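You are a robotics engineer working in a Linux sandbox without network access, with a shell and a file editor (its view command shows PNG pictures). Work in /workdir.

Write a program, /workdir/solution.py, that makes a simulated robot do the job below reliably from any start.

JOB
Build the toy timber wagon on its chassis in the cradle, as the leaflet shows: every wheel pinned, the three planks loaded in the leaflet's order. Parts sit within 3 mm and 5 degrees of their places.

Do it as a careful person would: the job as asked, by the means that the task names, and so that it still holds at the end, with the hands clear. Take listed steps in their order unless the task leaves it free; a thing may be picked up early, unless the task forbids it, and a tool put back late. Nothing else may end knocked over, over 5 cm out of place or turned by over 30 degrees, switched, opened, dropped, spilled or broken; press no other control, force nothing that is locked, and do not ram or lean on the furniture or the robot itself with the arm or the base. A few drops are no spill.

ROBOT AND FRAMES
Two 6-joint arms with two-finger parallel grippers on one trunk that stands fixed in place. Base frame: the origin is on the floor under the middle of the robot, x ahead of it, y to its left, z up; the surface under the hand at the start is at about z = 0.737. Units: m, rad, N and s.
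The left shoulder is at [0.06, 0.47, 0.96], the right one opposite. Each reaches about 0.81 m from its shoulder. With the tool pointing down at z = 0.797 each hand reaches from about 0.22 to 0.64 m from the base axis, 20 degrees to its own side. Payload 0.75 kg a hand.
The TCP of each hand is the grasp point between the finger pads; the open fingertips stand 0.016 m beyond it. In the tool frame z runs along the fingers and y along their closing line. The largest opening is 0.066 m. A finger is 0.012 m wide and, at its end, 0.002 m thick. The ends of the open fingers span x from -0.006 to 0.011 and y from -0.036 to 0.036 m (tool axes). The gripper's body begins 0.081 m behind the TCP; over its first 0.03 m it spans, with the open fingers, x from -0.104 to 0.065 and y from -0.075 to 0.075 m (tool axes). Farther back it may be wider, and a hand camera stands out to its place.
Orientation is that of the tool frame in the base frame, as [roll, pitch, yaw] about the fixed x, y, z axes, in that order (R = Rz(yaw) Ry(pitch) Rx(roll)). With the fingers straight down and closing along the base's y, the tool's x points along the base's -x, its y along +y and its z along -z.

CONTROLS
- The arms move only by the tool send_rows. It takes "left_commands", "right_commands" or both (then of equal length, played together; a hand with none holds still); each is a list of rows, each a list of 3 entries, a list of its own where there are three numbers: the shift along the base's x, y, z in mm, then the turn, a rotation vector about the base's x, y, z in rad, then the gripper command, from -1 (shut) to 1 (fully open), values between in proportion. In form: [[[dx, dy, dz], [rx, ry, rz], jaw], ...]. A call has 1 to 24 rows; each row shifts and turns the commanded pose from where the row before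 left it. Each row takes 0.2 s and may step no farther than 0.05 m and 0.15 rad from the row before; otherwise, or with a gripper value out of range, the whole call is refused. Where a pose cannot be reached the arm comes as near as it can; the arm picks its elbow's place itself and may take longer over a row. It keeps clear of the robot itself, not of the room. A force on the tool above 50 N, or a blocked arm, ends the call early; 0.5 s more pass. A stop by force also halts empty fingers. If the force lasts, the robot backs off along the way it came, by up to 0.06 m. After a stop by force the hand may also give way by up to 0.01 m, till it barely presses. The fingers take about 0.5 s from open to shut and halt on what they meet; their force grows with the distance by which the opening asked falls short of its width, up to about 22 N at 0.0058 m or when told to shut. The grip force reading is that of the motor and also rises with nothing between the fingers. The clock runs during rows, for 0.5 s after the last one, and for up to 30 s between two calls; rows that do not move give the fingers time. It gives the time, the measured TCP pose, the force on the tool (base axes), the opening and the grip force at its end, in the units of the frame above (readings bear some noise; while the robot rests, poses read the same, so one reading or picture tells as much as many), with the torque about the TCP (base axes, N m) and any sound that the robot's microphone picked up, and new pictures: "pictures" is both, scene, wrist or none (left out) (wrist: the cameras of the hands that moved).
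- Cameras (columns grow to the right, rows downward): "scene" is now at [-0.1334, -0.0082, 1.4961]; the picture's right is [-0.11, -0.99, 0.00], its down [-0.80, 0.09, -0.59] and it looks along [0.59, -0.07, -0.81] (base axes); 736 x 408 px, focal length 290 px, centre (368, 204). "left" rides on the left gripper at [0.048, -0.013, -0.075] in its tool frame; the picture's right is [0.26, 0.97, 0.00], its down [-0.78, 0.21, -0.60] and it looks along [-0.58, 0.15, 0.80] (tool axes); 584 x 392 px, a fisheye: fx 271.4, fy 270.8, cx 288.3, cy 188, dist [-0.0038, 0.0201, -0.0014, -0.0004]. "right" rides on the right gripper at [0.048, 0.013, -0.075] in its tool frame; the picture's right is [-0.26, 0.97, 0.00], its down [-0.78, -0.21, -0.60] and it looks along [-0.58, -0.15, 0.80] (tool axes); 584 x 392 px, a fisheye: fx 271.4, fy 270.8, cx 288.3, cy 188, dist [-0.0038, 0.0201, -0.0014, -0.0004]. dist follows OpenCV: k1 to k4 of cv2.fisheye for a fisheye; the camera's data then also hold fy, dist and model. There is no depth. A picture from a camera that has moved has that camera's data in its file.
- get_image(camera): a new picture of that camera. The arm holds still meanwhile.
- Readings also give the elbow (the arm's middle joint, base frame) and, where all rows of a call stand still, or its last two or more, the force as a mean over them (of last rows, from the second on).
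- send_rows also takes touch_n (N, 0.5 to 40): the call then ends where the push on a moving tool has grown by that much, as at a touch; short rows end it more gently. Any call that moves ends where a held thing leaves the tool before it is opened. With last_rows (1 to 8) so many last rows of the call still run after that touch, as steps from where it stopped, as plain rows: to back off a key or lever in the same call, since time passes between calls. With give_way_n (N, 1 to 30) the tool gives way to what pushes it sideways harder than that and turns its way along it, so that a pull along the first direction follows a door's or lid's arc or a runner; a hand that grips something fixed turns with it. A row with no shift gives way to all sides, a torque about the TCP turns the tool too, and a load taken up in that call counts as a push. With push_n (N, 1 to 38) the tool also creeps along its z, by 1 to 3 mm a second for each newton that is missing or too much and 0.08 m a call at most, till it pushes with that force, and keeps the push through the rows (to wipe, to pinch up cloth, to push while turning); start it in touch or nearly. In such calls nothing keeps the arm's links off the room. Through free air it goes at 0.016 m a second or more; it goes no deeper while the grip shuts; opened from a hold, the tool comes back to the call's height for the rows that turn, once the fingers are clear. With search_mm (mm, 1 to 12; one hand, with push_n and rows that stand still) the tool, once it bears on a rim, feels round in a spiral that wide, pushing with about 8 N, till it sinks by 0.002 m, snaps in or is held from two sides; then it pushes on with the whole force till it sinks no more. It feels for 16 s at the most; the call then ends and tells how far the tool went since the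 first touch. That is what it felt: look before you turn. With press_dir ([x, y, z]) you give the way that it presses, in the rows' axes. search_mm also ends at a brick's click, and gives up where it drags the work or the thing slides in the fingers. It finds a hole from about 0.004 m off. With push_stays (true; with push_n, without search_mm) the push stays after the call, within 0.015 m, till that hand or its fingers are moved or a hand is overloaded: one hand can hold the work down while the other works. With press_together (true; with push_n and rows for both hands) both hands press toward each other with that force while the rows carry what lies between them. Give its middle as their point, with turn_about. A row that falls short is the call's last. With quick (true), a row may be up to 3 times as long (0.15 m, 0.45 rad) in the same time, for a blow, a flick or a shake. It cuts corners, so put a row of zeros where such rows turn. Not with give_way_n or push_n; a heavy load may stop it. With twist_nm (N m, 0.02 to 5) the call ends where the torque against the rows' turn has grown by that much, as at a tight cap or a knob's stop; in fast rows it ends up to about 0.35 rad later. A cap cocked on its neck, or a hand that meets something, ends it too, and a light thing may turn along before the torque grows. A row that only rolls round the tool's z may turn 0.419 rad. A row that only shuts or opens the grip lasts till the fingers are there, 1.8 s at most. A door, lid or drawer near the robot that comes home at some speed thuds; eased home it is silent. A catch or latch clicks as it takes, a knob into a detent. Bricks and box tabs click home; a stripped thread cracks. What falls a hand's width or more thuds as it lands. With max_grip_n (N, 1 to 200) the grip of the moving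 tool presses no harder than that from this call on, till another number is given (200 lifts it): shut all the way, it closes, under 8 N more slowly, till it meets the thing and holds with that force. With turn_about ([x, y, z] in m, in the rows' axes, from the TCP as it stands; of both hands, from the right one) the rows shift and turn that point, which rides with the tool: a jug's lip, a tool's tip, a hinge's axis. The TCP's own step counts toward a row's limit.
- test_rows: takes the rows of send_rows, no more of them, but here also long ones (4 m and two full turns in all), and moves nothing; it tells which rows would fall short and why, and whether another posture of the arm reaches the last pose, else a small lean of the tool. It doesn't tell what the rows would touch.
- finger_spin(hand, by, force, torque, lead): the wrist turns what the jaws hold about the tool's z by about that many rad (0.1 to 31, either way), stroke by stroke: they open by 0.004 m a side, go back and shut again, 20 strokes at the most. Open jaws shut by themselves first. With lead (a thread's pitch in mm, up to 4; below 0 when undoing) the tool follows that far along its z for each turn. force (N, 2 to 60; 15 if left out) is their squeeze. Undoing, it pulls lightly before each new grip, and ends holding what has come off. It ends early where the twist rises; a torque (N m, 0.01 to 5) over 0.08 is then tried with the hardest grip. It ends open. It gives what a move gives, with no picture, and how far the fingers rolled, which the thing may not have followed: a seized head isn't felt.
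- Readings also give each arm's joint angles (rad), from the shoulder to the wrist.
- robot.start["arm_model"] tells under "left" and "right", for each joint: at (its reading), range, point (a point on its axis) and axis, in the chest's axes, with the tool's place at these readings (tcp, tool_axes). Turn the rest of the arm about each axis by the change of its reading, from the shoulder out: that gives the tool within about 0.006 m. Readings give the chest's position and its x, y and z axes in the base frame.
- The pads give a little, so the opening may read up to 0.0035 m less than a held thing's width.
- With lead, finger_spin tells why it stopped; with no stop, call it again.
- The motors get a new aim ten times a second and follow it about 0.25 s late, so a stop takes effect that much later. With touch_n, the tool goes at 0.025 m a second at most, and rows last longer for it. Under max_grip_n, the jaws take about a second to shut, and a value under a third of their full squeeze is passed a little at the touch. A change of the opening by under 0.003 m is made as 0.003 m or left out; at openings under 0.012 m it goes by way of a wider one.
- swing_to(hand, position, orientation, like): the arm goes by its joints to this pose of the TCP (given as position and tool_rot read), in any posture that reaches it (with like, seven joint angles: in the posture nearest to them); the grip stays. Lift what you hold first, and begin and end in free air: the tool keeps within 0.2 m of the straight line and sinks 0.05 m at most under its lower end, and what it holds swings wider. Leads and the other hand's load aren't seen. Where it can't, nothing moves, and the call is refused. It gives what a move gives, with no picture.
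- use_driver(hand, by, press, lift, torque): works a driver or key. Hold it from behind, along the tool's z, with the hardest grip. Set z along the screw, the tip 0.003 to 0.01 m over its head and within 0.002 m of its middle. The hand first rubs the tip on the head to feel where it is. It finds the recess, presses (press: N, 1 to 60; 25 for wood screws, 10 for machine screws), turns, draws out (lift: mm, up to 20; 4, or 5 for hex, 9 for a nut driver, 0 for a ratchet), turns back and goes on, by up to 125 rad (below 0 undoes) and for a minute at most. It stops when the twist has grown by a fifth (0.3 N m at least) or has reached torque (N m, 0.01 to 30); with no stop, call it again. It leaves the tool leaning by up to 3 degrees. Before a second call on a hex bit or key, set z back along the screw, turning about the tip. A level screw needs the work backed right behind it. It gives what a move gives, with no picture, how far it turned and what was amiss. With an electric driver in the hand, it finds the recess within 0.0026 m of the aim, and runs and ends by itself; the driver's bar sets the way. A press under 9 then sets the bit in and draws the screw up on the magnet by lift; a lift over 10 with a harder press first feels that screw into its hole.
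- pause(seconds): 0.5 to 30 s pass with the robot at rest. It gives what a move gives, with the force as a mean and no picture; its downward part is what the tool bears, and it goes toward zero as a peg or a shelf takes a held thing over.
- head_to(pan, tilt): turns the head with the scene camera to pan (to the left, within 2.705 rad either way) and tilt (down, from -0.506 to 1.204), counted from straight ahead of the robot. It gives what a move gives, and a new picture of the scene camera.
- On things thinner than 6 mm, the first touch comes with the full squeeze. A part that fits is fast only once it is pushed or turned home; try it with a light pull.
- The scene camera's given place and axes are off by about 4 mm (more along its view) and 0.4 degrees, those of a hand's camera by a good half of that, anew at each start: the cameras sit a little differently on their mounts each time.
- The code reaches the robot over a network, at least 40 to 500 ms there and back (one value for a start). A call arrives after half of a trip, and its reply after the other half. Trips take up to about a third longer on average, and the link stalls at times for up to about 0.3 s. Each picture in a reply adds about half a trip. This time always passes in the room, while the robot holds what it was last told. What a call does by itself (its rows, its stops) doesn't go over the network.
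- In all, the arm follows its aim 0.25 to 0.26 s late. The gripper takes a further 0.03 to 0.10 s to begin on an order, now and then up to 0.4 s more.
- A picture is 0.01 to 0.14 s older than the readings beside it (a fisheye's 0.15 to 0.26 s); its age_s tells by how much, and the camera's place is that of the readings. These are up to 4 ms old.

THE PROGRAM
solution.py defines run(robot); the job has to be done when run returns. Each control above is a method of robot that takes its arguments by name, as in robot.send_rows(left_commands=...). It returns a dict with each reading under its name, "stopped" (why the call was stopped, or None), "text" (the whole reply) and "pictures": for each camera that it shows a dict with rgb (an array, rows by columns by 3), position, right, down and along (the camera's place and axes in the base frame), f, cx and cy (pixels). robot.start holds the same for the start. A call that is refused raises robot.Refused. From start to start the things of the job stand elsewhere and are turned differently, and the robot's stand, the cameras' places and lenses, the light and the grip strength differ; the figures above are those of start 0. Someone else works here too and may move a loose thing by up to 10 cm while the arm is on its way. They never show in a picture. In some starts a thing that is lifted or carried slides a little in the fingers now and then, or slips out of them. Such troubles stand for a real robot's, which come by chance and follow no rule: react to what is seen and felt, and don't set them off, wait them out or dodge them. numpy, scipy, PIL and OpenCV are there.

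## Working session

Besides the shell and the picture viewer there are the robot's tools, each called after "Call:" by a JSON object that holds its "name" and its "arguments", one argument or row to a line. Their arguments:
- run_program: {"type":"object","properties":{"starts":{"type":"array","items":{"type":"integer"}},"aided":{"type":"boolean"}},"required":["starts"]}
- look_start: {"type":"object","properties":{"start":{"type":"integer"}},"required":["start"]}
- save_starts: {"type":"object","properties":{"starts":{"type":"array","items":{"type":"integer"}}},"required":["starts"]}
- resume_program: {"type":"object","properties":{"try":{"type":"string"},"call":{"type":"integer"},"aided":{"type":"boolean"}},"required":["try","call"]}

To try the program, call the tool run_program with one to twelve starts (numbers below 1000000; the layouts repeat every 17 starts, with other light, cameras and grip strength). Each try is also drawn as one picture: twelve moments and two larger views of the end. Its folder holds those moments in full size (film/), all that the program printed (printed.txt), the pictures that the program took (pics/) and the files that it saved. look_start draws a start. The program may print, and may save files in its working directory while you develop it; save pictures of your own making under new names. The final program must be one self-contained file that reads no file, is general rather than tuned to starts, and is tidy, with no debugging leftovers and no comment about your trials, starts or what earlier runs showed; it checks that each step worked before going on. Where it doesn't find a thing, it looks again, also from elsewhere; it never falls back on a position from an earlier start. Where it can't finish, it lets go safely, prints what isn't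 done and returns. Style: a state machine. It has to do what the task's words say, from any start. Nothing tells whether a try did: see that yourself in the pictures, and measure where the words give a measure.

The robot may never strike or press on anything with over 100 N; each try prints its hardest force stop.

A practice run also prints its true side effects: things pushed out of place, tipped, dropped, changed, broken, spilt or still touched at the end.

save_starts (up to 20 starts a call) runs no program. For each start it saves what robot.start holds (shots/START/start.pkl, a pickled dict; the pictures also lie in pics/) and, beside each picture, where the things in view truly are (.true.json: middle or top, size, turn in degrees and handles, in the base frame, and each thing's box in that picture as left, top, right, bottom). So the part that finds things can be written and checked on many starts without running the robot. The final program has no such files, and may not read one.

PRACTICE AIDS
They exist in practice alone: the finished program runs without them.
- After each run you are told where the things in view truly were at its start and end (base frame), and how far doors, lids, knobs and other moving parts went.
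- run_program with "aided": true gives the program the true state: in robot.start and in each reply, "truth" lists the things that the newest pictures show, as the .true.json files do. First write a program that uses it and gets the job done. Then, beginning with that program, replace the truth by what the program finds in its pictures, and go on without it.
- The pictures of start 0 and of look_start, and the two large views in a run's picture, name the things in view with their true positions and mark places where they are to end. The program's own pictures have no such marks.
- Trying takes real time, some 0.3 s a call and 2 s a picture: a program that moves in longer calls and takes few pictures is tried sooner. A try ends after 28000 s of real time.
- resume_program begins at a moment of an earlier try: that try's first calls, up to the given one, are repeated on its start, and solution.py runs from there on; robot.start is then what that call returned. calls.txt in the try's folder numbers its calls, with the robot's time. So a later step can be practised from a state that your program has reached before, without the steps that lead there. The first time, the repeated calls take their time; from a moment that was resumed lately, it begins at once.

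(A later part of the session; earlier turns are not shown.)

```bash
cd /workdir && cat src/30_vision.py src/40_kin.py src/45_site.py
```

```text
# ---------------------------------------------------------------- fitting models to pictures

class View:
    """A picture, its lens and the pose of its camera in the work frame."""

    def __init__(self, picture):
        self.rgb = np.array(picture["rgb"], np.uint8)
        self.focal = np.array([picture["f"], picture.get("fy", picture["f"])])
        self.middle = np.array([picture["cx"], picture["cy"]]) - 0.5
        self.dist = picture["dist"] if picture.get("model") == "fisheye" else None
        axes = np.array([picture["right"], picture["down"], picture["along"]]).T
        self.told = pose(np.array(picture["position"]) * 1000, Rotation.from_matrix(axes).as_matrix())
        self.pose = self.told
        self.riders = []
        self.tint, self.blurs = tint_of(np.float32(self.rgb)), {}

    @property
    def hand(self):
        """The bodies that ride with the camera, in the work frame."""
        return [body.moved(self.pose @ body.pose) for body in self.riders]

    def soft(self, sigma):
        if sigma not in self.blurs:
            self.blurs = {sigma: cv2.GaussianBlur(self.tint, (0, 0), sigma)}
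        return self.blurs[sigma]

    def bend(self, t):
        k, s = self.dist, t * t
        return 1 + s * (k[0] + s * (k[1] + s * (k[2] + s * k[3])))

    def pixels(self, points):
        P = (points - self.pose[:3, 3]) @ self.pose[:3, :3]
        if self.dist is None:
            return self.middle + self.focal * P[..., :2] / np.maximum(P[..., 2:], 1e-3)
        r = norm(P[..., :2]) + 1e-9
        t = np.minimum(np.arctan2(r, P[..., 2]), 1.7)
        return self.middle + self.focal * P[..., :2] * (t * self.bend(t) / r)[..., None]

    def rays(self, pixels):
        xy = (pixels - self.middle) / self.focal
        r = norm(xy)[..., None] + 1e-9
        t = np.arctan(r) if self.dist is None else r / self.bend(r / self.bend(r / self.bend(r)))
        return np.concatenate([xy / r * np.sin(t), np.cos(t)], -1) @ self.pose[:3, :3].T

    def on_level(self, pixels, z):
        rays = self.rays(pixels)
        return self.pose[:3, 3] + rays * ((z - self.pose[2, 3]) / np.minimum(rays[..., 2], -1e-3))[..., None]

    def shows(self, pixels, margin=4):
        size = np.array(self.rgb.shape[1::-1])
        inside = ((pixels > margin) & (pixels < size - 1 - margin)).all(-1)
        return inside if self.dist is None else inside & (norm(pixels - self.middle) < LENS_CIRCLE - margin)


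def sample(image, pixels):
    grid = np.asarray(pixels, np.float32)
    if not grid.size:
        return np.zeros(grid.shape[:-1] + image.shape[2:], np.float32)
    if grid.ndim == 2:
        return sample(image, grid[None])[0]
    return np.float32(cv2.remap(image, grid, None, cv2.INTER_LINEAR, borderMode=cv2.BORDER_REPLICATE))


def cast(eye, rays, bodies):
    """What each ray meets first: its distance, paint, surface normal and the number of the body."""
    depth, normal = np.full(len(rays), np.inf), np.zeros((len(rays), 3))
    paint, owner = np.full(len(rays), PAINT["room"]), np.full(len(rays), -1)
    for number, body in enumerate(bodies):
        start, local = apply(inv(body.pose), eye), rays @ body.pose[:3, :3]
        for solid in body.solids:
            to = solid.centre - start
            graze = to @ to - solid.radius ** 2
            near = np.flatnonzero(local @ to > (np.sqrt(graze) if graze > 0 else -np.inf))
            if len(near):
                t, n = solid.hit(start, local[near])
                first = t < depth[near]
                i = near[first]
                depth[i], normal[i] = t[first], n[first] @ body.pose[:3, :3].T
                paint[i], owner[i] = PAINT[solid.paint], number
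    return depth, paint, normal, owner


class Edges:
    """Points on the edges of some bodies that a view should show, with the step in colour at each.

    How bright an upright face is depends on the light, so the step is foreseen for two lightings.
    """

    def __init__(self, view, bodies, others, spacing=4.0):
        eye, self.view = view.pose[:3, 3], view
        points, tangents = [], []
        for body in bodies:
            start = apply(inv(body.pose), eye)
            for solid in body.solids:
                step = spacing * max(norm(solid.centre - start), solid.radius) / view.focal[0]
                P, D = map(np.concatenate, zip(*solid.outline(start, step)))
                points.append(apply(body.pose, P))
                tangents.append(D @ body.pose[:3, :3].T)
        P, D = np.vstack(points), np.vstack(tangents)
        keep = view.shows(view.pixels(P))
        P, D = P[keep], D[keep]
        uv, far = view.pixels(P), norm(P - eye)
        across = unit(view.pixels(P + 0.05 * D) - uv)[:, ::-1] * (1, -1)
        rays = view.rays((uv + np.array([-0.6, 0.6, -2.5, 2.5])[:, None, None] * across).reshape(-1, 2))
        found = cast(eye, np.vstack([rays, unit(P - eye)]), list(bodies) + list(others) + view.hand)
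        depth, paint, normal, owner = (a.reshape(5, len(P), *a.shape[1:]) for a in found)
        crease = paint[0] == paint[1]
        step = TINTS[paint[1]] - TINTS[paint[0]]
        step[:, 0] += 0.5 * (np.maximum(normal[1, :, 2], 0) - np.maximum(normal[0, :, 2], 0))
        mine = (owner[:2] >= 0) & (owner[:2] < len(bodies))
        keep = mine.any(0) & (depth[4] > far - 1.5) & (paint[:4] != PAINT["robot"]).all(0)
        keep &= ~crease | ((abs(step[:, 0]) > 0.2) & ((normal[0] * normal[1]).sum(1) < 0.5))
        keep &= (paint[:2] != PAINT["room"]).all(0) & ((paint[0] == paint[2]) | (paint[1] == paint[3]))
        trust = np.clip(norm(step * TINT_WEIGHT) / 0.35, 0.3, 1) * np.where(crease, 0.7, 1)
        self.points, self.across, self.trust = P[keep], across[keep], trust[keep]
        self.zoom, self.outward = view.focal[0] / far[keep], (1.0 * mine[0] - mine[1])[keep]
        doubt = np.where(crease, 0.25, 0.5) * (1 - np.clip(normal[:2, :, 2].min(0), 0, 1))
        steps = (step + np.multiply.outer((-doubt, doubt), X))[:, keep] * TINT_WEIGHT
        self.probes = np.float32(unit(steps) * TINT_WEIGHT / np.clip(norm(steps), 0.2, 0.7)[..., None])

    def slopes(self, frame):
        """How the points move in the picture under a small twist of the frame that carries them, and under a swell."""
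        uv = self.view.pixels(self.points)
        axes, arm = frame[:3, :3].T, self.points - frame[:3, 3]
        moves = [(a, 1e-2) for a in axes] + [(np.cross(a, arm), 1e-4) for a in axes]
        swell = self.across * (self.zoom * self.outward)[:, None]
        return uv, np.stack([(self.view.pixels(self.points + m * e) - uv) / e for m, e in moves] + [swell], -1)

    def agreement(self, uv, width, pick=slice(None)):
        """How well the expected steps show at these sets of pixels, from 0 to 1."""
        image, reach = self.view.soft(max(0.5 * width, 0.7)), width * self.across[pick]
        step = sample(image, uv + reach) - sample(image, uv - reach)
        fit = np.maximum(*[np.einsum("...ni,ni->...n", step, probe[pick]) for probe in self.probes])
        return np.clip(fit, -0.3, 0.8) @ self.trust[pick] / (0.8 * self.trust[pick].sum())

    def match(self, uv, reach):
        """The distance across each edge to the step in the picture that fits it, and a weight for it."""
        t = np.arange(-reach - 2, reach + 2.01, 0.5)
        line = uv[:, None] + t[:, None] * self.across[:, None]
        beside = self.across[:, None, ::-1] * (1, -1)
        rgb, tint = (sum(sample(im, line + k * beside) for k in (-1, 0, 1)) / 3
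                     for im in (self.view.rgb, self.view.tint))
        slope = norm(rgb[:, 4:] + rgb[:, 3:-1] - rgb[:, 1:-3] - rgb[:, :-4])
        fit = np.einsum("nti,kni->knt", tint[:, 6:] - tint[:, :-6], self.probes).max(0)
        before, here, after, t = slope[:, :-2], slope[:, 1:-1], slope[:, 2:], t[3:-3]
        sharp = 0.25 * np.clip((here - 20) / 40, 0, 1) * (fit > -0.03)
        merit = np.clip(fit + sharp, 0, 0.9) * (here >= before) * (here > after) * (here > 9)
        i, j = np.arange(len(uv)), (merit * np.exp(-0.7 * (t / reach) ** 2)).argmax(1)
        bow = np.minimum(before[i, j] - 2 * here[i, j] + after[i, j], -1e-6)
        offset = t[j] + np.clip(0.25 * (before[i, j] - after[i, j]) / bow, -0.25, 0.25)
        return offset, self.trust * np.clip((merit[i, j] - 0.08) / 0.2, 0, 1)


class Fit:
    """Moves a group of bodies rigidly until their edges lie on those in the views.

    The spread says how far the group may be off (mm and degrees) along and about the axes of the frame, and the
    swell how much thicker or thinner the light may make it look. The result is the motion, and the share of the
    edges that were found.
    """

    def __init__(self, views, bodies, others, frame, spread, spacing=4.0, swell=0.001):
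        self.views, self.bodies, self.others, self.frame, self.spacing = views, bodies, others, frame, spacing
        self.spread = np.r_[spread, swell] * (1, 1, 1, DEG, DEG, DEG, 1)
        self.twist, self.stiffness = np.zeros(7), [np.zeros((3, 3)), np.eye(3)]
        self.found = self.count = self.missing = self.score = 0.0

    @property
    def motion(self):
        return self.frame @ from_twist(self.twist[:6]) @ inv(self.frame)

    def support(self, axis):
        """The share that was found of those edges that tell the place along an axis."""
        found, expected = (axis @ matrix @ axis for matrix in self.stiffness)
        return found / expected

    def edges(self, spacing):
        motion = self.motion
        sets = [Edges(v, [b.moved(motion @ b.pose) for b in self.bodies], self.others, spacing) for v in self.views]
        pivot = pose(apply(self.frame, self.twist[:3]), self.frame[:3, :3])
        return [(e, *e.slopes(pivot)) for e in sets if len(e.points) > 5]

    def advance(self, d):
        self.twist = np.r_[self.twist[:3] + d[:3], rotvec(rot(d[3:6]) @ rot(self.twist[3:6])), self.twist[6] + d[6]]

    def search(self, tries=500):
        """Finds the rough place by drawing twists, ever closer around the best ones."""
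        sets, mean, cov = self.edges(1.5 * self.spacing), np.zeros(7), np.diag(self.spread ** 2)
        if not sets:
            return self
        picks = [RNG.permutation(len(uv))[:260] for _, uv, _ in sets]
        for _ in range(10):
            blur = np.sqrt(np.median(np.einsum("nij,jk,nik->n", sets[0][2], cov, sets[0][2])))
            width = min((1.5, 2.5, 4.0, 7.0), key=lambda w: abs(np.log(w / (0.45 * blur + 0.1))))
            d = RNG.multivariate_normal(mean, cov, tries)
            d[0] = mean
            score = np.mean([e.agreement(uv[i] + np.moveaxis(J[i] @ d.T, 2, 0), width, i)
                             for (e, uv, J), i in zip(sets, picks)], 0)
            best = d[np.argsort(0.004 * (((d + self.twist) / self.spread) ** 2).sum(1) - score)[:tries // 25]]
            mean = best[:len(best) // 2].mean(0)
            cov = 0.85 * (best - mean).T @ (best - mean) / len(best) + 0.15 * cov
            if blur < 2:
                break
        self.advance(mean)
        return self

    def refine(self, reaches=(5, 2.5)):
        """Least squares on the distances between the model's edges and the picture's."""
        for reach in reaches:
            sets, d = self.edges(self.spacing), np.zeros(7)
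            if not sets:
                self.found = self.count = self.missing = 0
                return self
            A = np.vstack([np.einsum("ni,nij->nj", e.across, J) for e, _, J in sets])
            for band in (reach, 0.6 * reach):
                offset, weight = map(np.concatenate, zip(*[e.match(uv + J @ d, reach) for e, uv, J in sets]))
                offset += A @ d
                for _ in range(5):
                    w = weight / (1 + ((offset - A @ d) / (0.6 * band)) ** 2) ** 2
                    H = (A.T * w) @ A + np.diag(self.spread ** -2)
                    d = np.linalg.solve(H, (A.T * w) @ offset - self.twist / self.spread ** 2)
            trust, zoom = map(np.concatenate, zip(*[(e.trust, e.zoom) for e, _, _ in sets]))
            good = (abs(offset - A @ d) < np.maximum(1.2, 0.6 * zoom)) * weight
            self.count, self.missing, self.found = good.sum(), (trust - good).sum(), good.sum() / trust.sum()
            self.stiffness = [(A[:, :3].T * share) @ A[:, :3] + 3 * np.eye(3) for share in (good, trust)]
            self.score = np.mean([e.agreement(uv + J @ d, 1.5) for e, uv, J in sets])
            self.advance(d)
        return self


# ---------------------------------------------------------------- the arms' kinematics

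JOINTS = [0, 1, 3, 4, 5, 6]


def spin(axis, a):
    """Rotations about the y (1) or z (2) axis by an array of angles."""
    i, j = (axis + 1) % 3, (axis + 2) % 3
    R = np.zeros(np.shape(a) + (3, 3))
    R[..., axis, axis] = 1
    R[..., i, i] = R[..., j, j] = np.cos(a)
    R[..., j, i], R[..., i, j] = np.sin(a), -np.sin(a)
    return R


class Chain:
    """Waist, shoulder, elbow and a ball wrist. With all angles zero the arm points straight up."""
    AXES = (2, 1, 1, 2, 1, 2)

    def __init__(self, model, chest):
        T, points, axes = pose(np.array(chest) * 1000), [], []
        for j in JOINTS:
            point, axis = np.array(model["point"][j]) * 1000, unit(np.array(model["axis"][j]))
            points.append(apply(T, point))
            axes.append(T[:3, :3] @ axis)
            T = T @ about(point, rot(-axis * model["at"][j]))
        self.signs = np.array([np.sign(axis[i]) for axis, i in zip(axes, self.AXES)])
        self.low, self.high = np.sort(np.array(model["range"])[JOINTS] * self.signs[:, None]).T
        self.shoulder, self.upper = points[1], (points[2] - points[1]) * (1, 0, 1)
        self.fore = norm(points[4] - points[2])
        self.hand = norm(apply(T, np.array(model["tcp"]) * 1000) - points[4])

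    def links(self, q):
        """The rotation after each joint, and the places of the elbow, the wrist and the TCP."""
        R = list(itertools.accumulate((spin(axis, q[..., j]) for j, axis in enumerate(self.AXES)), np.matmul))
        elbow = self.shoulder + R[1] @ self.upper
        wrist = elbow + R[2][..., 2] * self.fore
        return R, elbow, wrist, wrist + R[5][..., 2] * self.hand

    def forward(self, q):
        R, _, _, tcp = self.links(q)
        T = np.zeros(q.shape[:-1] + (4, 4))
        T[..., :3, :3], T[..., :3, 3], T[..., 3, 3] = R[5], tcp, 1
        return T

    def jacobian(self, q, link=2):
        """How the joints move the elbow (0), the wrist (1) or the TCP (2)."""
        R, *points = self.links(q)
        axes = np.array([r[:, i] for r, i in zip(R, self.AXES)]) * (np.arange(6) < (2, 3, 6)[link])[:, None]
        pivots = np.array([self.shoulder] * 2 + [points[0]] + [points[1]] * 3)
        return np.vstack([np.cross(axes, points[link] - pivots).T, axes.T])

    def inverse(self, T):
        """Joint angles for tool poses, elbow up and wrist bent forward, and the reach left to spare."""
        to = T[..., :3, 3] - T[..., :3, 2] * self.hand - self.shoulder
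        upper, far = norm(self.upper), norm(to)
        crank = np.arctan2(self.upper[0], self.upper[2])
        bend = np.arccos(np.clip((far ** 2 - upper ** 2 - self.fore ** 2) / (2 * upper * self.fore), -1, 1))
        lean = np.arccos(to[..., 2] / far) - np.arctan2(self.fore * np.sin(bend), upper + self.fore * np.cos(bend))
        waist = np.arctan2(to[..., 1], to[..., 0])
        W = np.swapaxes(spin(2, waist) @ spin(1, lean + bend), -1, -2) @ T[..., :3, :3]
        q = np.stack([waist, lean - crank, bend + crank, np.arctan2(W[..., 1, 2], W[..., 0, 2]),
                      np.arccos(np.clip(W[..., 2, 2], -1, 1)), np.arctan2(W[..., 2, 1], -W[..., 2, 0])], -1)
        return q, upper + self.fore - far

    def spare(self, q):
        bend = np.maximum(q[..., 2] - np.arctan2(self.upper[0], self.upper[2]), 0)
        return (norm(self.upper) + self.fore) * (1 - np.cos(bend / 2))

    def read(self, reply, side):
        """The joint angles of a reply, sharpened by the TCP's position, which is given more finely."""
        q = np.array(reply[side + "_joint angles"])[JOINTS] * self.signs
        T = self.forward(q)
        R = Rotation.from_euler("xyz", reply[side + "_tool_rot"]).as_matrix()
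        miss = np.r_[np.array(reply[side + "_position"]) * 1000 - T[:3, 3], rotvec(R @ T[:3, :3].T)]
        weight = np.array([1e-2, 1e-2, 1e-2, 1, 1, 1])
        J = self.jacobian(q) * weight[:, None]
        return q + np.linalg.solve(J.T @ J + np.eye(6), J.T @ (miss * weight))


# ---------------------------------------------------------------- what is known of the workplace

class Setback(Exception):
    """A step did not work out."""


class Site:
    """The jig's place in the base frame, and everything on and around it in the work frame."""

    def __init__(self, frame, scale):
        self.set_up(frame, scale)

    def set_up(self, frame, scale):
        self.frame, self.first_frame, self.scale = frame, frame, scale
        self.jig, self.chassis = Body("jig", jig_solids(scale), pose()), Body("chassis", chassis_solids(scale), pose())
        self.seats, self.parts = kit(scale)

    def room(self):
        base = inv(self.frame)
        return [Body("room", room_solids(self.scale), base @ self.first_frame), Body("stand", stand_solids(), base)]

    def known(self, *but):
        return [b for b in [self.jig, self.chassis] + self.parts if b.pose is not None and b not in but]

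    def scene(self, *but):
        return self.known(*but) + self.room()

    def wagon(self):
        return [self.chassis] + [seat.part for seat in self.seats if seat.part]

    def loose(self, kind=None):
        return [part for part in self.parts if part.pose is not None and not part.seat and kind in (None, part.kind)]

    def lost(self, kind=None):
        return [part for part in self.parts if part.pose is None and kind in (None, part.kind)]

    def empty(self, kind=None):
        return [seat for seat in self.seats if not seat.part and kind in (None, seat.kind)]

    def covering(self, seat):
        return [other.part for other in self.seats if other.part and other.covers(seat)]

    def home(self, seat):
        return self.chassis.pose @ seat.place

    def offset(self, seat, place):
        """How far the nose of a part at some place is beside a seat's axis, and how far it still has to go."""
        kind, home = seat.kind, self.home(seat)
        noses = np.array([(k * 0.5 * kind.half[0] * (not kind.round), 0, -kind.half[2]) for k in (1, -1)])
        moves = apply(inv(home) @ kind.aligned(place, home), noses) - noses
        return norm(moves[:, :2]).max(), moves[:, 2].mean()

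    def entered(self, seat, place, play=6):
        aside, height = self.offset(seat, place)
        return aside < play and -4 < height < seat.depth - seat.chamfer - 1.2


class Relief:
    """A height map of the workplace, which tells how near points come to the bodies in it."""
    CORNER, SPAN = np.array([-520, -660]), np.array([860, 1320])

    def __init__(self, bodies, cell=1, radii=(0, 1, 2, 3, 5, 8, 12, 17)):
        self.cell, self.size = cell, self.SPAN // cell
        height = np.full(self.size, -100, np.float32)
        for body in bodies:
            for solid in body.solids:
                eye = apply(body.pose, solid.centre) + 1e5 * Z
                start = apply(inv(body.pose), eye)
                rim = self.cells(apply(body.pose, np.vstack([points for points, _ in solid.outline(start, 3)])))
                (i0, j0), (i1, j1) = rim.min(0), rim.max(0) + 1
                for strip in (slice(i, min(i + 32, i1)) for i in range(i0, i1, 32)):
                    grid = np.moveaxis(np.mgrid[strip, j0:j1, 0:1], 0, -1).reshape(-1, 3) * cell + (*self.CORNER, 0)
                    rays = unit(grid - eye)
                    top = eye[2] + rays[:, 2] * solid.hit(start, rays @ body.pose[:3, :3])[0]
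                    height[strip, j0:j1] = np.maximum(height[strip, j0:j1], top.reshape(-1, j1 - j0))
        self.layers = np.zeros((*self.size, len(radii)), np.float16)
        for layer, more in enumerate(np.diff((0,) + radii) // cell):
            height = cv2.dilate(height, cv2.getStructuringElement(cv2.MORPH_ELLIPSE, (2 * more + 1,) * 2))
            self.layers[..., layer] = height
        self.beside = np.float32(np.add(radii, (0,) + radii[:-1]) / 2)

    def cells(self, points):
        return np.clip(np.rint((points[..., :2] - self.CORNER) / self.cell).astype(int), 0, self.size - 1)

    def above(self, points):
        """How high the points lie over everything within each of the radii."""
        cells = self.cells(points)
        return points[..., 2:].astype(np.float32) - self.layers[cells[..., 0], cells[..., 1]]

    def clearance(self, points):
        return np.sqrt((np.maximum(self.above(points), 0) ** 2 + self.beside ** 2).min(-1))
```

```bash
cd /workdir && cat src/50_arm.py src/67_look.py src/70_plan.py
```

```text
# ---------------------------------------------------------------- moving an arm

@functools.cache
def hand_skin(side, gap):
    """Points all over the left (1) or right (-1) hand, in the tool frame."""
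    return np.vstack([solid.skin((15, 25, 4)) for solid in finger_solids(gap)]
                     + [solid.skin((15, 15, 15)) for solid in palm_solids(gap) + housing_solids(-side)])


class Arm:
    """One arm: where its hand is in the work frame, what it holds, and how it is moved.

    The joints are soft: to move, each has to be led by its sag and by its friction.
    """
    GIVE = 1e-3 / np.array([80, 240, 220, 70, 115, 25])
    WEIGHTS = (3.7, 5.2, 3.1)
    FRICTION, LOAD_FRICTION = np.array([4.9, 2.8, 5.4, 1.9, 1.2, 2.9]) * 1e-3, np.array([0, 0.52, 0.16, 0, 0.2, 0])

    def __init__(self, robot, side, site):
        self.robot, self.side, self.site, self.sign = robot, side, site, 1 if side == "left" else -1
        self.chain = Chain(robot.start["arm_model"][side], robot.start["chest position"])
        self.offsets, self.fix, self.trim = np.zeros(6), np.zeros(6), np.zeros(3)
        self.jaw = WIDEST
        self.held = self.in_hand = self.watched_at = self.other = None
        self.parked = np.array([0.15 * self.sign, -0.25, 1.85, 0, 1.45, 0])
        self.note(robot.start)
        self.command, self.anchored = self.chain.forward(self.q), False
        self.mount = inv(self.command) @ View(robot.start["pictures"][side]).told

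    def note(self, reply):
        self.reply, self.q = reply, self.chain.read(reply, self.side)
        self.gap = reply[self.side + "_finger_gap"] * 1000
        force = reply.get(self.side + "_mean force") or reply[self.side + "_ft_force"]
        self.force = np.array(force) @ self.site.frame[:3, :3]

    @property
    def tool(self):
        return self.tool_at(self.q)

    @property
    def load(self):
        """The pose of the part in the hand."""
        return self.tool @ self.in_hand

    def tool_at(self, q):
        T = inv(self.site.frame) @ self.chain.forward(q + self.offsets)
        T[..., :3, 3], T[..., :3, :3] = T[..., :3, 3] + self.fix[:3], rot(self.fix[3:]) @ T[..., :3, :3]
        return T

    def seen_at(self, tool):
        """Takes note of where the tool was seen to be. More than the arm can be off means that the board has slid."""
        def error():
            self.fix = np.zeros(6)
            return np.r_[(tool - self.tool)[:3, 3], rotvec(tool[:3, :3] @ self.tool[:3, :3].T)]

        limit = np.array([2, 2, np.inf, np.inf, np.inf, 0.7 * DEG])
        slide = error() - np.clip(error(), -limit, limit)
        self.site.frame = self.site.frame @ inv(pose(slide[:3]) @ about(self.tool[:3, 3], rot(slide[3:])))
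        self.fix = error()

    def joints_for(self, tool):
        """The joint readings at which the tool has these poses, and the reach left to spare."""
        T = tool.copy()
        T[..., :3, 3], T[..., :3, :3] = T[..., :3, 3] - self.fix[:3], rot(-self.fix[3:]) @ T[..., :3, :3]
        q, spare = self.chain.inverse(self.site.frame @ T)
        q = q - self.offsets
        return q, np.minimum(spare, self.chain.spare(q))

    def strain(self, tool):
        """How awkward these tool poses are for the arm; endless where it cannot work in them."""
        q, spare = self.joints_for(tool)
        wrist = self.chain.links(q)[2] - self.chain.shoulder
        room = np.minimum(q - self.chain.low, self.chain.high - q)
        return (2 * ramp(spare, 75, 10) + ramp(q[..., 4], 0.65, 0.28) + ramp(q[..., 4], 1.5, 1.95)
                + ramp(room[..., [3, 5]].min(-1), 0.7, 0.25) + ramp(room[..., 1], 0.15, 0.03)
                + ramp(norm(wrist[..., :2]), 230, 150) + 0.02 * (q[..., 3] ** 2 + q[..., 5] ** 2))

    def burden(self, q):
        """The sag of each joint under the arm's weight, and the lead that overcomes its friction."""
        sag = self.GIVE * sum(weight * self.chain.jacobian(q, link)[2] for link, weight in enumerate(self.WEIGHTS))
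        return sag, self.FRICTION + self.LOAD_FRICTION * abs(sag)

    def aim(self, q):
        """The commanded pose that holds the joints at some angles."""
        return self.chain.forward(q + self.burden(q)[0])

    def rows(self, path, pushes):
        """Rows that lead the joints along a path, pressing with a force (N, in the work frame) at each point."""
        sag, friction = self.burden(self.q)
        slack = np.clip((self.chain.inverse(pose(-self.trim) @ self.command)[0] - self.q - sag) / friction, -1, 1)
        commands = []
        for last, q, push in zip([self.q, *path], path, pushes):
            (sag, friction), slack = self.burden(q), np.clip(slack + (q - last) / 0.0015, -1, 1)
            torque = self.chain.jacobian(q)[:3].T @ self.site.frame[:3, :3] @ push
            commands.append(q + sag + slack * friction + self.GIVE * torque)
        rows = []
        for goal in pose(self.trim) @ self.chain.forward(np.array(commands)):
            twist = rotvec(goal[:3, :3] @ self.command[:3, :3].T)
            count = int(max(norm((goal - self.command)[:3, 3]) / 49, norm(twist) / 0.147)) + 1
            for left in range(count, 0, -1):
                shift, step = np.round((goal - self.command)[:3, 3] / left, 1), np.round(twist / count, 4)
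                self.command = pose(self.command[:3, 3] + shift, rot(step) @ self.command[:3, :3])
                rows.append([shift.tolist(), step.tolist(), self.jaw / WIDEST * 2 - 1])
        return rows

    def still(self, count):
        return [[[0, 0, 0], [0, 0, 0], self.jaw / WIDEST * 2 - 1]] * count

    def follow(self, path, free=True, push=ORIGIN):
        """Moves along a joint path and then presses. What a free move misses by is partly made up for in the next."""
        shares = np.linspace(0, 1, int(norm(push) / 3 + 1.9))[1:]
        pushes = np.outer(np.r_[np.zeros(len(path)), shares], push)
        play({self: self.rows([*path] + [path[-1]] * len(shares), pushes) + self.still(1)})
        miss = (self.chain.forward(path[-1]) - self.chain.forward(self.q))[:3, 3]
        self.anchored &= not free or norm(miss) < 12
        if free and self.anchored and norm(miss) < 8:
            self.trim = np.clip(0.9 * self.trim + 0.35 * miss, -5, 5)

    def straight(self, goals, pace):
        """A joint path that takes the tool straight from goal to goal, by some mm a row."""
        poses, here = [], self.tool
        for goal in goals:
            n = int(max(norm(goal[:3, 3] - here[:3, 3]), 150 * norm(rotvec(inv(here) @ goal))) / pace) + 1
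            poses += [blend(here, goal, (i + 1) / n) for i in range(n)]
            here = goal
        path, spare = self.joints_for(np.array(poses))
        if spare.min() < 1 or abs(np.diff(np.vstack([self.q, path]), axis=0)).max() > 0.6:
            raise Setback(f"the {self.side} arm cannot go straight there")
        return path

    def move(self, *goals, pace=8, free=True, push=ORIGIN):
        self.follow(self.straight(goals, pace), free, push)

    def reach(self, goal, tolerance, free=True):
        """Moves to a pose, and again while it misses by more than the tolerance along the tool's axes."""
        for _ in range(3):
            self.move(goal, pace=5, free=free)
            if (abs((inv(self.tool) @ goal)[:3, 3]) < tolerance).all():
                break

    def raised(self, q, lift):
        """Joints that put the TCP higher. A stretched arm lets the hand lean, so that it never runs out of reach."""
        steps = int(lift / 10) + 1
        for _ in range(steps):
            J = self.chain.jacobian(q) * np.repeat([1, 15 * np.clip(q[2] - 1, 0, 2)], 3)[:, None]
            q = q + np.linalg.solve(J.T @ J + 100 * np.eye(6), J[2] * lift / steps)
        return q

    def flyover(self, way):
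        """The least lift that takes the hand and its load over everything along a joint path, or else the best."""
        points = hand_skin(self.sign, round(max(self.gap, self.jaw)))
        if self.held:
            points = np.vstack([points, apply(self.in_hand, self.held.kind.hull)])
        relief, room = Relief(self.site.scene(), 4, (16,)), {}
        for lift in range(0, 240, 15):
            path = np.array([self.raised(q, lift) for q in way])
            room[lift] = relief.above(apply(self.tool_at(path), points)).min()
            if room[lift] > 10:
                break
        return max(room, key=room.get)

    def travel(self, goal, alone=True):
        """Goes to a tool pose by the joints, over everything that is in the way. The other arm makes room first."""
        if alone:
            self.other.rest()
        self.fix = np.zeros(6)
        target = self.joints_for(goal)[0]
        steps = norm((target - self.q) * (17, 15, 11, 8, 9, 8)) * (1.3 if self.held else 1)
        way = self.q + np.outer(ease(int(steps) + 3), target - self.q)
        lift = self.flyover(way)
        heights, over = np.linspace(0, lift, lift // 25 + 2)[:-1], [self.raised(q, lift) for q in way]
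        self.follow([self.raised(self.q, height) for height in heights[1:]] + over)
        if not self.anchored:
            self.command = self.aim(self.q)
            self.swing(self.aim(over[-1]))
        if lift:
            self.follow([self.raised(target, height) for height in heights[::-1]])

    def grip(self, opening):
        self.jaw = float(np.clip(opening, 0, WIDEST))
        play({self: self.still(4)})

    def rest(self):
        """Takes the arm out of the way."""
        if abs(self.q - self.parked).max() > 0.15:
            self.travel(self.tool_at(self.parked), alone=False)

    def swing(self, goal):
        """Goes to a pose in the base frame. This makes the commanded pose known, which the rows only add to."""
        like = np.insert(self.chain.inverse(goal)[0] * self.chain.signs, 2, 0)
        with contextlib.suppress(self.robot.Refused):
            self.note(self.robot.swing_to(hand=self.side, position=(goal[:3, 3] / 1000).tolist(), like=like.tolist(),
                                          orientation=Rotation.from_matrix(goal[:3, :3]).as_euler("xyz").tolist()))
            self.command, self.anchored = goal, True

    def picture(self):
        view = View(self.robot.get_image(camera=self.side)["pictures"][self.side])
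        view.pose = self.tool @ self.mount
        view.riders = [Body("hand", finger_solids(self.gap, grow=0.3) + palm_solids(self.gap), inv(self.mount))]
        if self.held:
            view.riders.append(self.held.moved(inv(self.mount) @ self.in_hand))
        return view


def ease(count):
    return (1 - np.cos(np.linspace(0, np.pi, count))) / 2


def play(rows, **options):
    """Sends rows to one arm or to both."""
    count = max(map(len, rows.values()))
    rows = {arm: own + arm.still(count - len(own)) for arm, own in rows.items()}
    for part in np.array_split(np.arange(count), -(-count // 24)):
        commands = {arm.side + "_commands": [own[i] for i in part] for arm, own in rows.items()}
        reply = next(iter(rows)).robot.send_rows(**commands, **options)
        for arm in rows:
            arm.note(reply)
            if reply["stopped"]:
                arm.command = arm.aim(arm.q)
                arm.anchored = arm.other.anchored = False
        if reply["stopped"]:
            raise Setback(reply["stopped"])


# ---------------------------------------------------------------- looking with the hands

def look(arm, *but):
    """Takes a picture with the hand's camera and learns from it where the hand is."""
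    view = arm.picture()
    guess = view.pose
    for spreads in (((2.5, 0.7),), ((6, 2), (2.5, 0.7)), ((15, 2), (4, 1))):
        if locate(arm.site, view, arm.tool, spreads, *but).found > 0.55:
            break
        view.pose = guess
    arm.seen_at(view.pose @ inv(arm.mount))
    return view


def look_at(arms, target, distance, lean=0):
    """A view of a point from the hand that gets there best, as a list that is empty if neither does."""
    cost, goal, arm = min([(*viewpoint(arm, target, distance, lean=lean), arm) for arm in arms], key=first)
    if cost == np.inf:
        return []
    arm.jaw = WIDEST
    arm.travel(goal)
    return [look(arm)]


def track_wagon(site, views):
    """Measures how far the wagon has slid along its cradle."""
    wagon, spread = site.wagon(), (4, 0.01, 0.01, 0.01, 0.01, 0.01)
    own, rest = (Fit(views, group, site.scene(*group), pose(), spread).search(100).refine((3, 2))
                 for group in (wagon, site.known(*wagon)))
    if min(own.count, rest.count) > 50 and min(own.found, rest.found) > 0.55:
        for body in wagon:
            body.pose = pose((own.twist - rest.twist)[0] * X) @ body.pose


def confirm(site, views, part, shift, twist):
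    """Corrects the pose of a part by some views. Tells whether it showed in them."""
    tilt = 1 if min(abs(abs(part.pose[2, 2]) - (0, 1))) < 0.004 else 5
    spread = (shift, shift, 0.3 + 0.3 * tilt, tilt, tilt, twist)
    place, fit = settle(site, views, part.kind, part.pose, spread, part)
    if fit.found > 0.5:
        part.pose = place
    return fit.found > 0.5


def check_stands(site, views):
    """Tells the planks apart by their colour, and sees how the parts sit in the jig's stands."""
    def tint(part):
        points = apply(part.pose, part.kind.hull * (0.8, 0.5, 1))
        seen = [sample(view.tint, view.pixels(points))[view.shows(view.pixels(points))
                & (cast(view.pose[:3, 3], unit(points - view.pose[:3, 3]), view.hand)[3] < 0)] for view in views]
        return np.median(np.vstack(seen), 0)

    planks = [part for part in site.parts if "plank" in part.name]
    seen, paints = np.array([tint(part) for part in planks]), TINTS[[PAINT[part.kind.paint] for part in planks]]
    order = max(itertools.permutations(range(len(planks))), key=lambda order: (seen[list(order)] * paints).sum())
    for part, berth in zip(planks, order):
        part.pose = part.kind.berths[berth]
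    for part in site.loose():
        if not confirm(site, views, part, 2, 1.5):
            part.lose(part.pose)


def recheck(site, arms, parts):
    """Looks at loose parts again. One that is not where it was counts as lost."""
    while parts:
        target, *parts = parts
        views = look_at(arms, target.pose[:3, 3], 200)
        parts = [part for part in parts
                 if norm((part.pose - target.pose)[:3, 3]) > 150 or not confirm(site, views, part, 2, 4)]
        if views and not confirm(site, views, target, 5, 12):
            target.lose(target.pose)


class Search:
    """Looks for the lost parts. What seems to be one is looked at closely from two sides.

    A spot where the fingers closed on nothing is only believed again when the part is nowhere else.
    """

    def __init__(self, site, arms):
        self.site, self.arms, self.examined = site, arms, []

    def examine(self, part, hunch):
        spot = hunch[:3, 3]
        self.examined.append((part.kind, spot))
        views = sum((look_at(self.arms, spot, 130 + part.kind.half.max(), lean) for lean in (-14, 14)), [])
        sure, place = Finder(self.site, part.kind, views).identify(spot, hunch) if views else (0, None)
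        suspect = part.fumbles > 1 and part.searches < 2 and norm(spot - part.last_seen) < 50
        enough = 1 if suspect else 0.65 - 0.05 * max(part.searches - 1, 0)
        if sure > enough and all(norm((place - other.pose)[:3, 3]) > 7 for other in self.site.known()):
            part.pose = place

    def scan(self, views):
        for kind in dict.fromkeys(part.kind for part in self.site.lost()) if views else ():
            for sure, place in Finder(self.site, kind, views).candidates():
                new = all(norm(place[:3, 3] - spot) > 10 for other, spot in self.examined if other is kind)
                if self.site.lost(kind) and new and sure > 0.45:
                    self.examine(self.site.lost(kind)[0], place)

    def tour(self, part):
        """Goes over the whole workplace, outward from where the part was last seen and each time from another side."""
        stops = [x * X + y * Y for x in (-130, 60) for y in range(-455, 456, 130)]
        lean, part.searches = (0, 20, -20)[part.searches % 3], part.searches + 1
        for stop in [part.last_seen * (1, 1, 0)] + sorted(stops, key=lambda stop: norm(stop - part.last_seen)):
            if part.pose is None:
                self.scan(look_at(self.arms, stop, 260, lean))


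# ---------------------------------------------------------------- choosing how to hold a part

class Hold:
    """An arm's grip on a part at some place, with the opening that the fingers have room for there."""

    def __init__(self, cost=np.inf, arm=None, grip=None, place=None, opening=None):
        self.cost, self.arm, self.grip, self.place, self.opening = cost, arm, grip, place, opening


def cheapest(holds):
    return min(holds, key=lambda hold: hold.cost, default=Hold())


def crowding(relief, arm, tools, opening):
    """The cost of how near the open hand comes to other things. The fingertips may touch the ground."""
    points = hand_skin(arm.sign, round(opening))
    behind = FINGERTIP[2] - points[:, 2]
    room = relief.clearance(apply(tools, points) + np.outer(np.maximum(3.5 - behind / 8, 0), Z))
    return 3 * ramp((room / (1.5 + 0.045 * behind)).min(1), 2.2, 0.3)


def blindness(arm, tools, gap, marks):
    """The cost of how little the hand's camera sees of some marks, past the fingers."""
    eye, points = arm.mount[:3, 3], (marks - tools[:, None, :3, 3]) @ tools[:, :3, :3]
    rays = unit(points - eye)
    hidden = cast(eye, rays.reshape(-1, 3), [Body("hand", finger_solids(gap) + palm_solids(gap), pose())])[3] >= 0
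    shown = (abs(rays @ arm.mount[:3, :3] - Z) < (0.8, 0.6, 0.45)).all(-1) & ~hidden.reshape(rays.shape[:2])
    return 2.5 * np.exp(-12 * (shown * 120 / np.maximum(norm(points - eye), 80)).mean(1))


def best_hold(arm, kind, grip, place, relief, marks=(), start=ORIGIN):
    """The best of the part's turns for bringing it to a place from a start beside it, with some marks in view."""
    places, best = place @ kind.turns, Hold()
    places = places[(places @ grip.pose)[:, 2, 2] < -0.2]
    tools = places @ grip.pose
    cost = arm.strain(tools) + 4 * tools[:, 2, 1] ** 2 + 0.6 * tools[:, 2, 0] ** 2 + grip.risk
    places, cost = places[cost < np.inf], cost[cost < np.inf]
    if not len(cost):
        return best
    if len(marks):
        cost += blindness(arm, places @ grip.pose, grip.width, marks)
        cost += ramp(arm.joints_for(pose(start) @ places @ grip.pose)[1], 10, 2)
    for play, extra in ((13, 0), (9, 0.3), (5, 0.9)):
        total = cost + extra + crowding(relief, arm, places @ grip.pose, grip.width + play)
        best = cheapest([best, Hold(total.min(), arm, grip, places[total.argmin()], grip.width + play)])
        if best.cost < cost.min() + extra + 0.3:
            break
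    return best


def lanes(site):
    """The room that the wheels which are still to be fitted need on their way onto the axles."""
    return [Body(seat.name, box("room", (-r - 4, r + 4), (-r, r), (-14, seat.depth + 27)), site.home(seat))
            for seat in site.empty() if "wheel" in seat.name for r in seat.kind.half[:1]]


def free_spots(site, part):
    """The roomiest points on the board, one in each of some regions that both arms can reach."""
    relief = Relief(site.scene(part) + lanes(site), 4, (0,))
    room = cv2.distanceTransform(np.uint8(abs(relief.layers[..., 0]) < 1), cv2.DIST_L2, 5) * relief.cell
    spots = []
    for (x0, x1), (y0, y1) in itertools.product(((-150, -60), (-60, 90)), ((-170, -30), (-30, 170))):
        grid = np.mgrid[x0:x1:4, y0:y1:4, 0:1].reshape(3, -1).T
        free = room[tuple(relief.cells(grid).T)]
        spots.append((free.max(), grid[free.argmax()]))
    return [(free, spot) for free, spot in sorted(spots, key=first, reverse=True)[:3] if free > 18]


class Planner:
    """Weighs the ways of getting one part to a seat, straight or by way of the board."""

    def __init__(self, site, arms, part, seats):
        self.site, self.arms, self.part, self.kind = site, arms, part, part.kind
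        self.relief = Relief(site.scene(part))
        self.marks = np.vstack([apply(body.pose, points) for body in site.wagon() for solid in body.solids
                                if solid.paint != "hole" for points, _ in solid.outline(1e3 * Z, 25)])[::3]
        self.fitting = {(arm, grip): grip.cost + cheapest(self.at_seat(arm, grip, seat) for seat in seats).cost
                        for arm in arms for grip in self.kind.grips if grip.cost < np.inf}

    def hold(self, arm, grip, place, *demands):
        hold = best_hold(arm, self.kind, grip, place, self.relief, *demands)
        hold.cost += 0.7 * self.part.tried_grips.count((arm, grip))
        return hold

    def at_seat(self, arm, grip, seat):
        return self.hold(arm, grip, self.site.home(seat), self.marks, seat.place[:3, 2] * (seat.depth + 6))

    def to_fit(self, place):
        """The best hold on the part at a place from which it can go straight into its seat."""
        holds = [self.hold(arm, grip, place) for (arm, grip), cost in self.fitting.items() if cost < np.inf]
        for hold in holds:
            hold.cost += self.fitting.get((hold.arm, hold.grip), 0)
        return cheapest(holds)

    def stages(self):
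        """Places at which the part may be put down, each with the cost of going on from there."""
        kind, others, stages = self.kind, self.site.known(self.part), []
        berths = [(0, berth) for berth in kind.berths
                  if kind.name != "stake" and all(norm((other.pose - berth)[:3, 3]) > 35 for other in others)]
        for places in [berths] + [self.on_board(rest, 3 * number) for number, rest in enumerate(kind.stands)]:
            weighed = [(cost + min(self.to_fit(place).cost, 12), place) for cost, place in places]
            stages += sorted(weighed, key=first)[:12]
        return sorted(stages, key=first)

    def on_board(self, rest, cost):
        """Places for the part on the free spots of the board, with the cost of how tight they are."""
        for free, spot in free_spots(self.site, self.part):
            for yaw in range(0, 45 if self.kind.round and abs(rest[2, 2]) > 0.9 else 360, 45):
                place = pose(spot) @ turn(Z, yaw) @ rest
                hull = apply(place, self.kind.hull)
                if self.relief.above(hull)[:, -3].min() > -1:
                    yield cost + 2 * ramp(free - norm(hull[:, :2] - spot[:2]).max(), 20, -12), place

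    def to_put_down(self, arm, grip):
        best = Hold()
        for onward, place in self.stages:
            if onward < best.cost:
                hold = self.hold(arm, grip, place)
                hold.cost += onward
                best = cheapest([best, hold])
        return best

    def to_shift(self):
        """The best hold on the part for putting it down at a better place."""
        grips, best = self.kind.grips, Hold()
        for _ in range(10):
            holds = [self.hold(arm, grip, self.part.pose) for arm in self.arms for grip in grips]
            for hold in sorted(holds, key=lambda hold: hold.cost):
                if self.stages and hold.cost + self.stages[0][0] < best.cost:
                    hold.cost += self.to_put_down(hold.arm, hold.grip.closed).cost
                    best = cheapest([best, hold])
            if best.cost < np.inf:
                break
            grips = [grip.varied() for grip in self.kind.grips]
        return best
```

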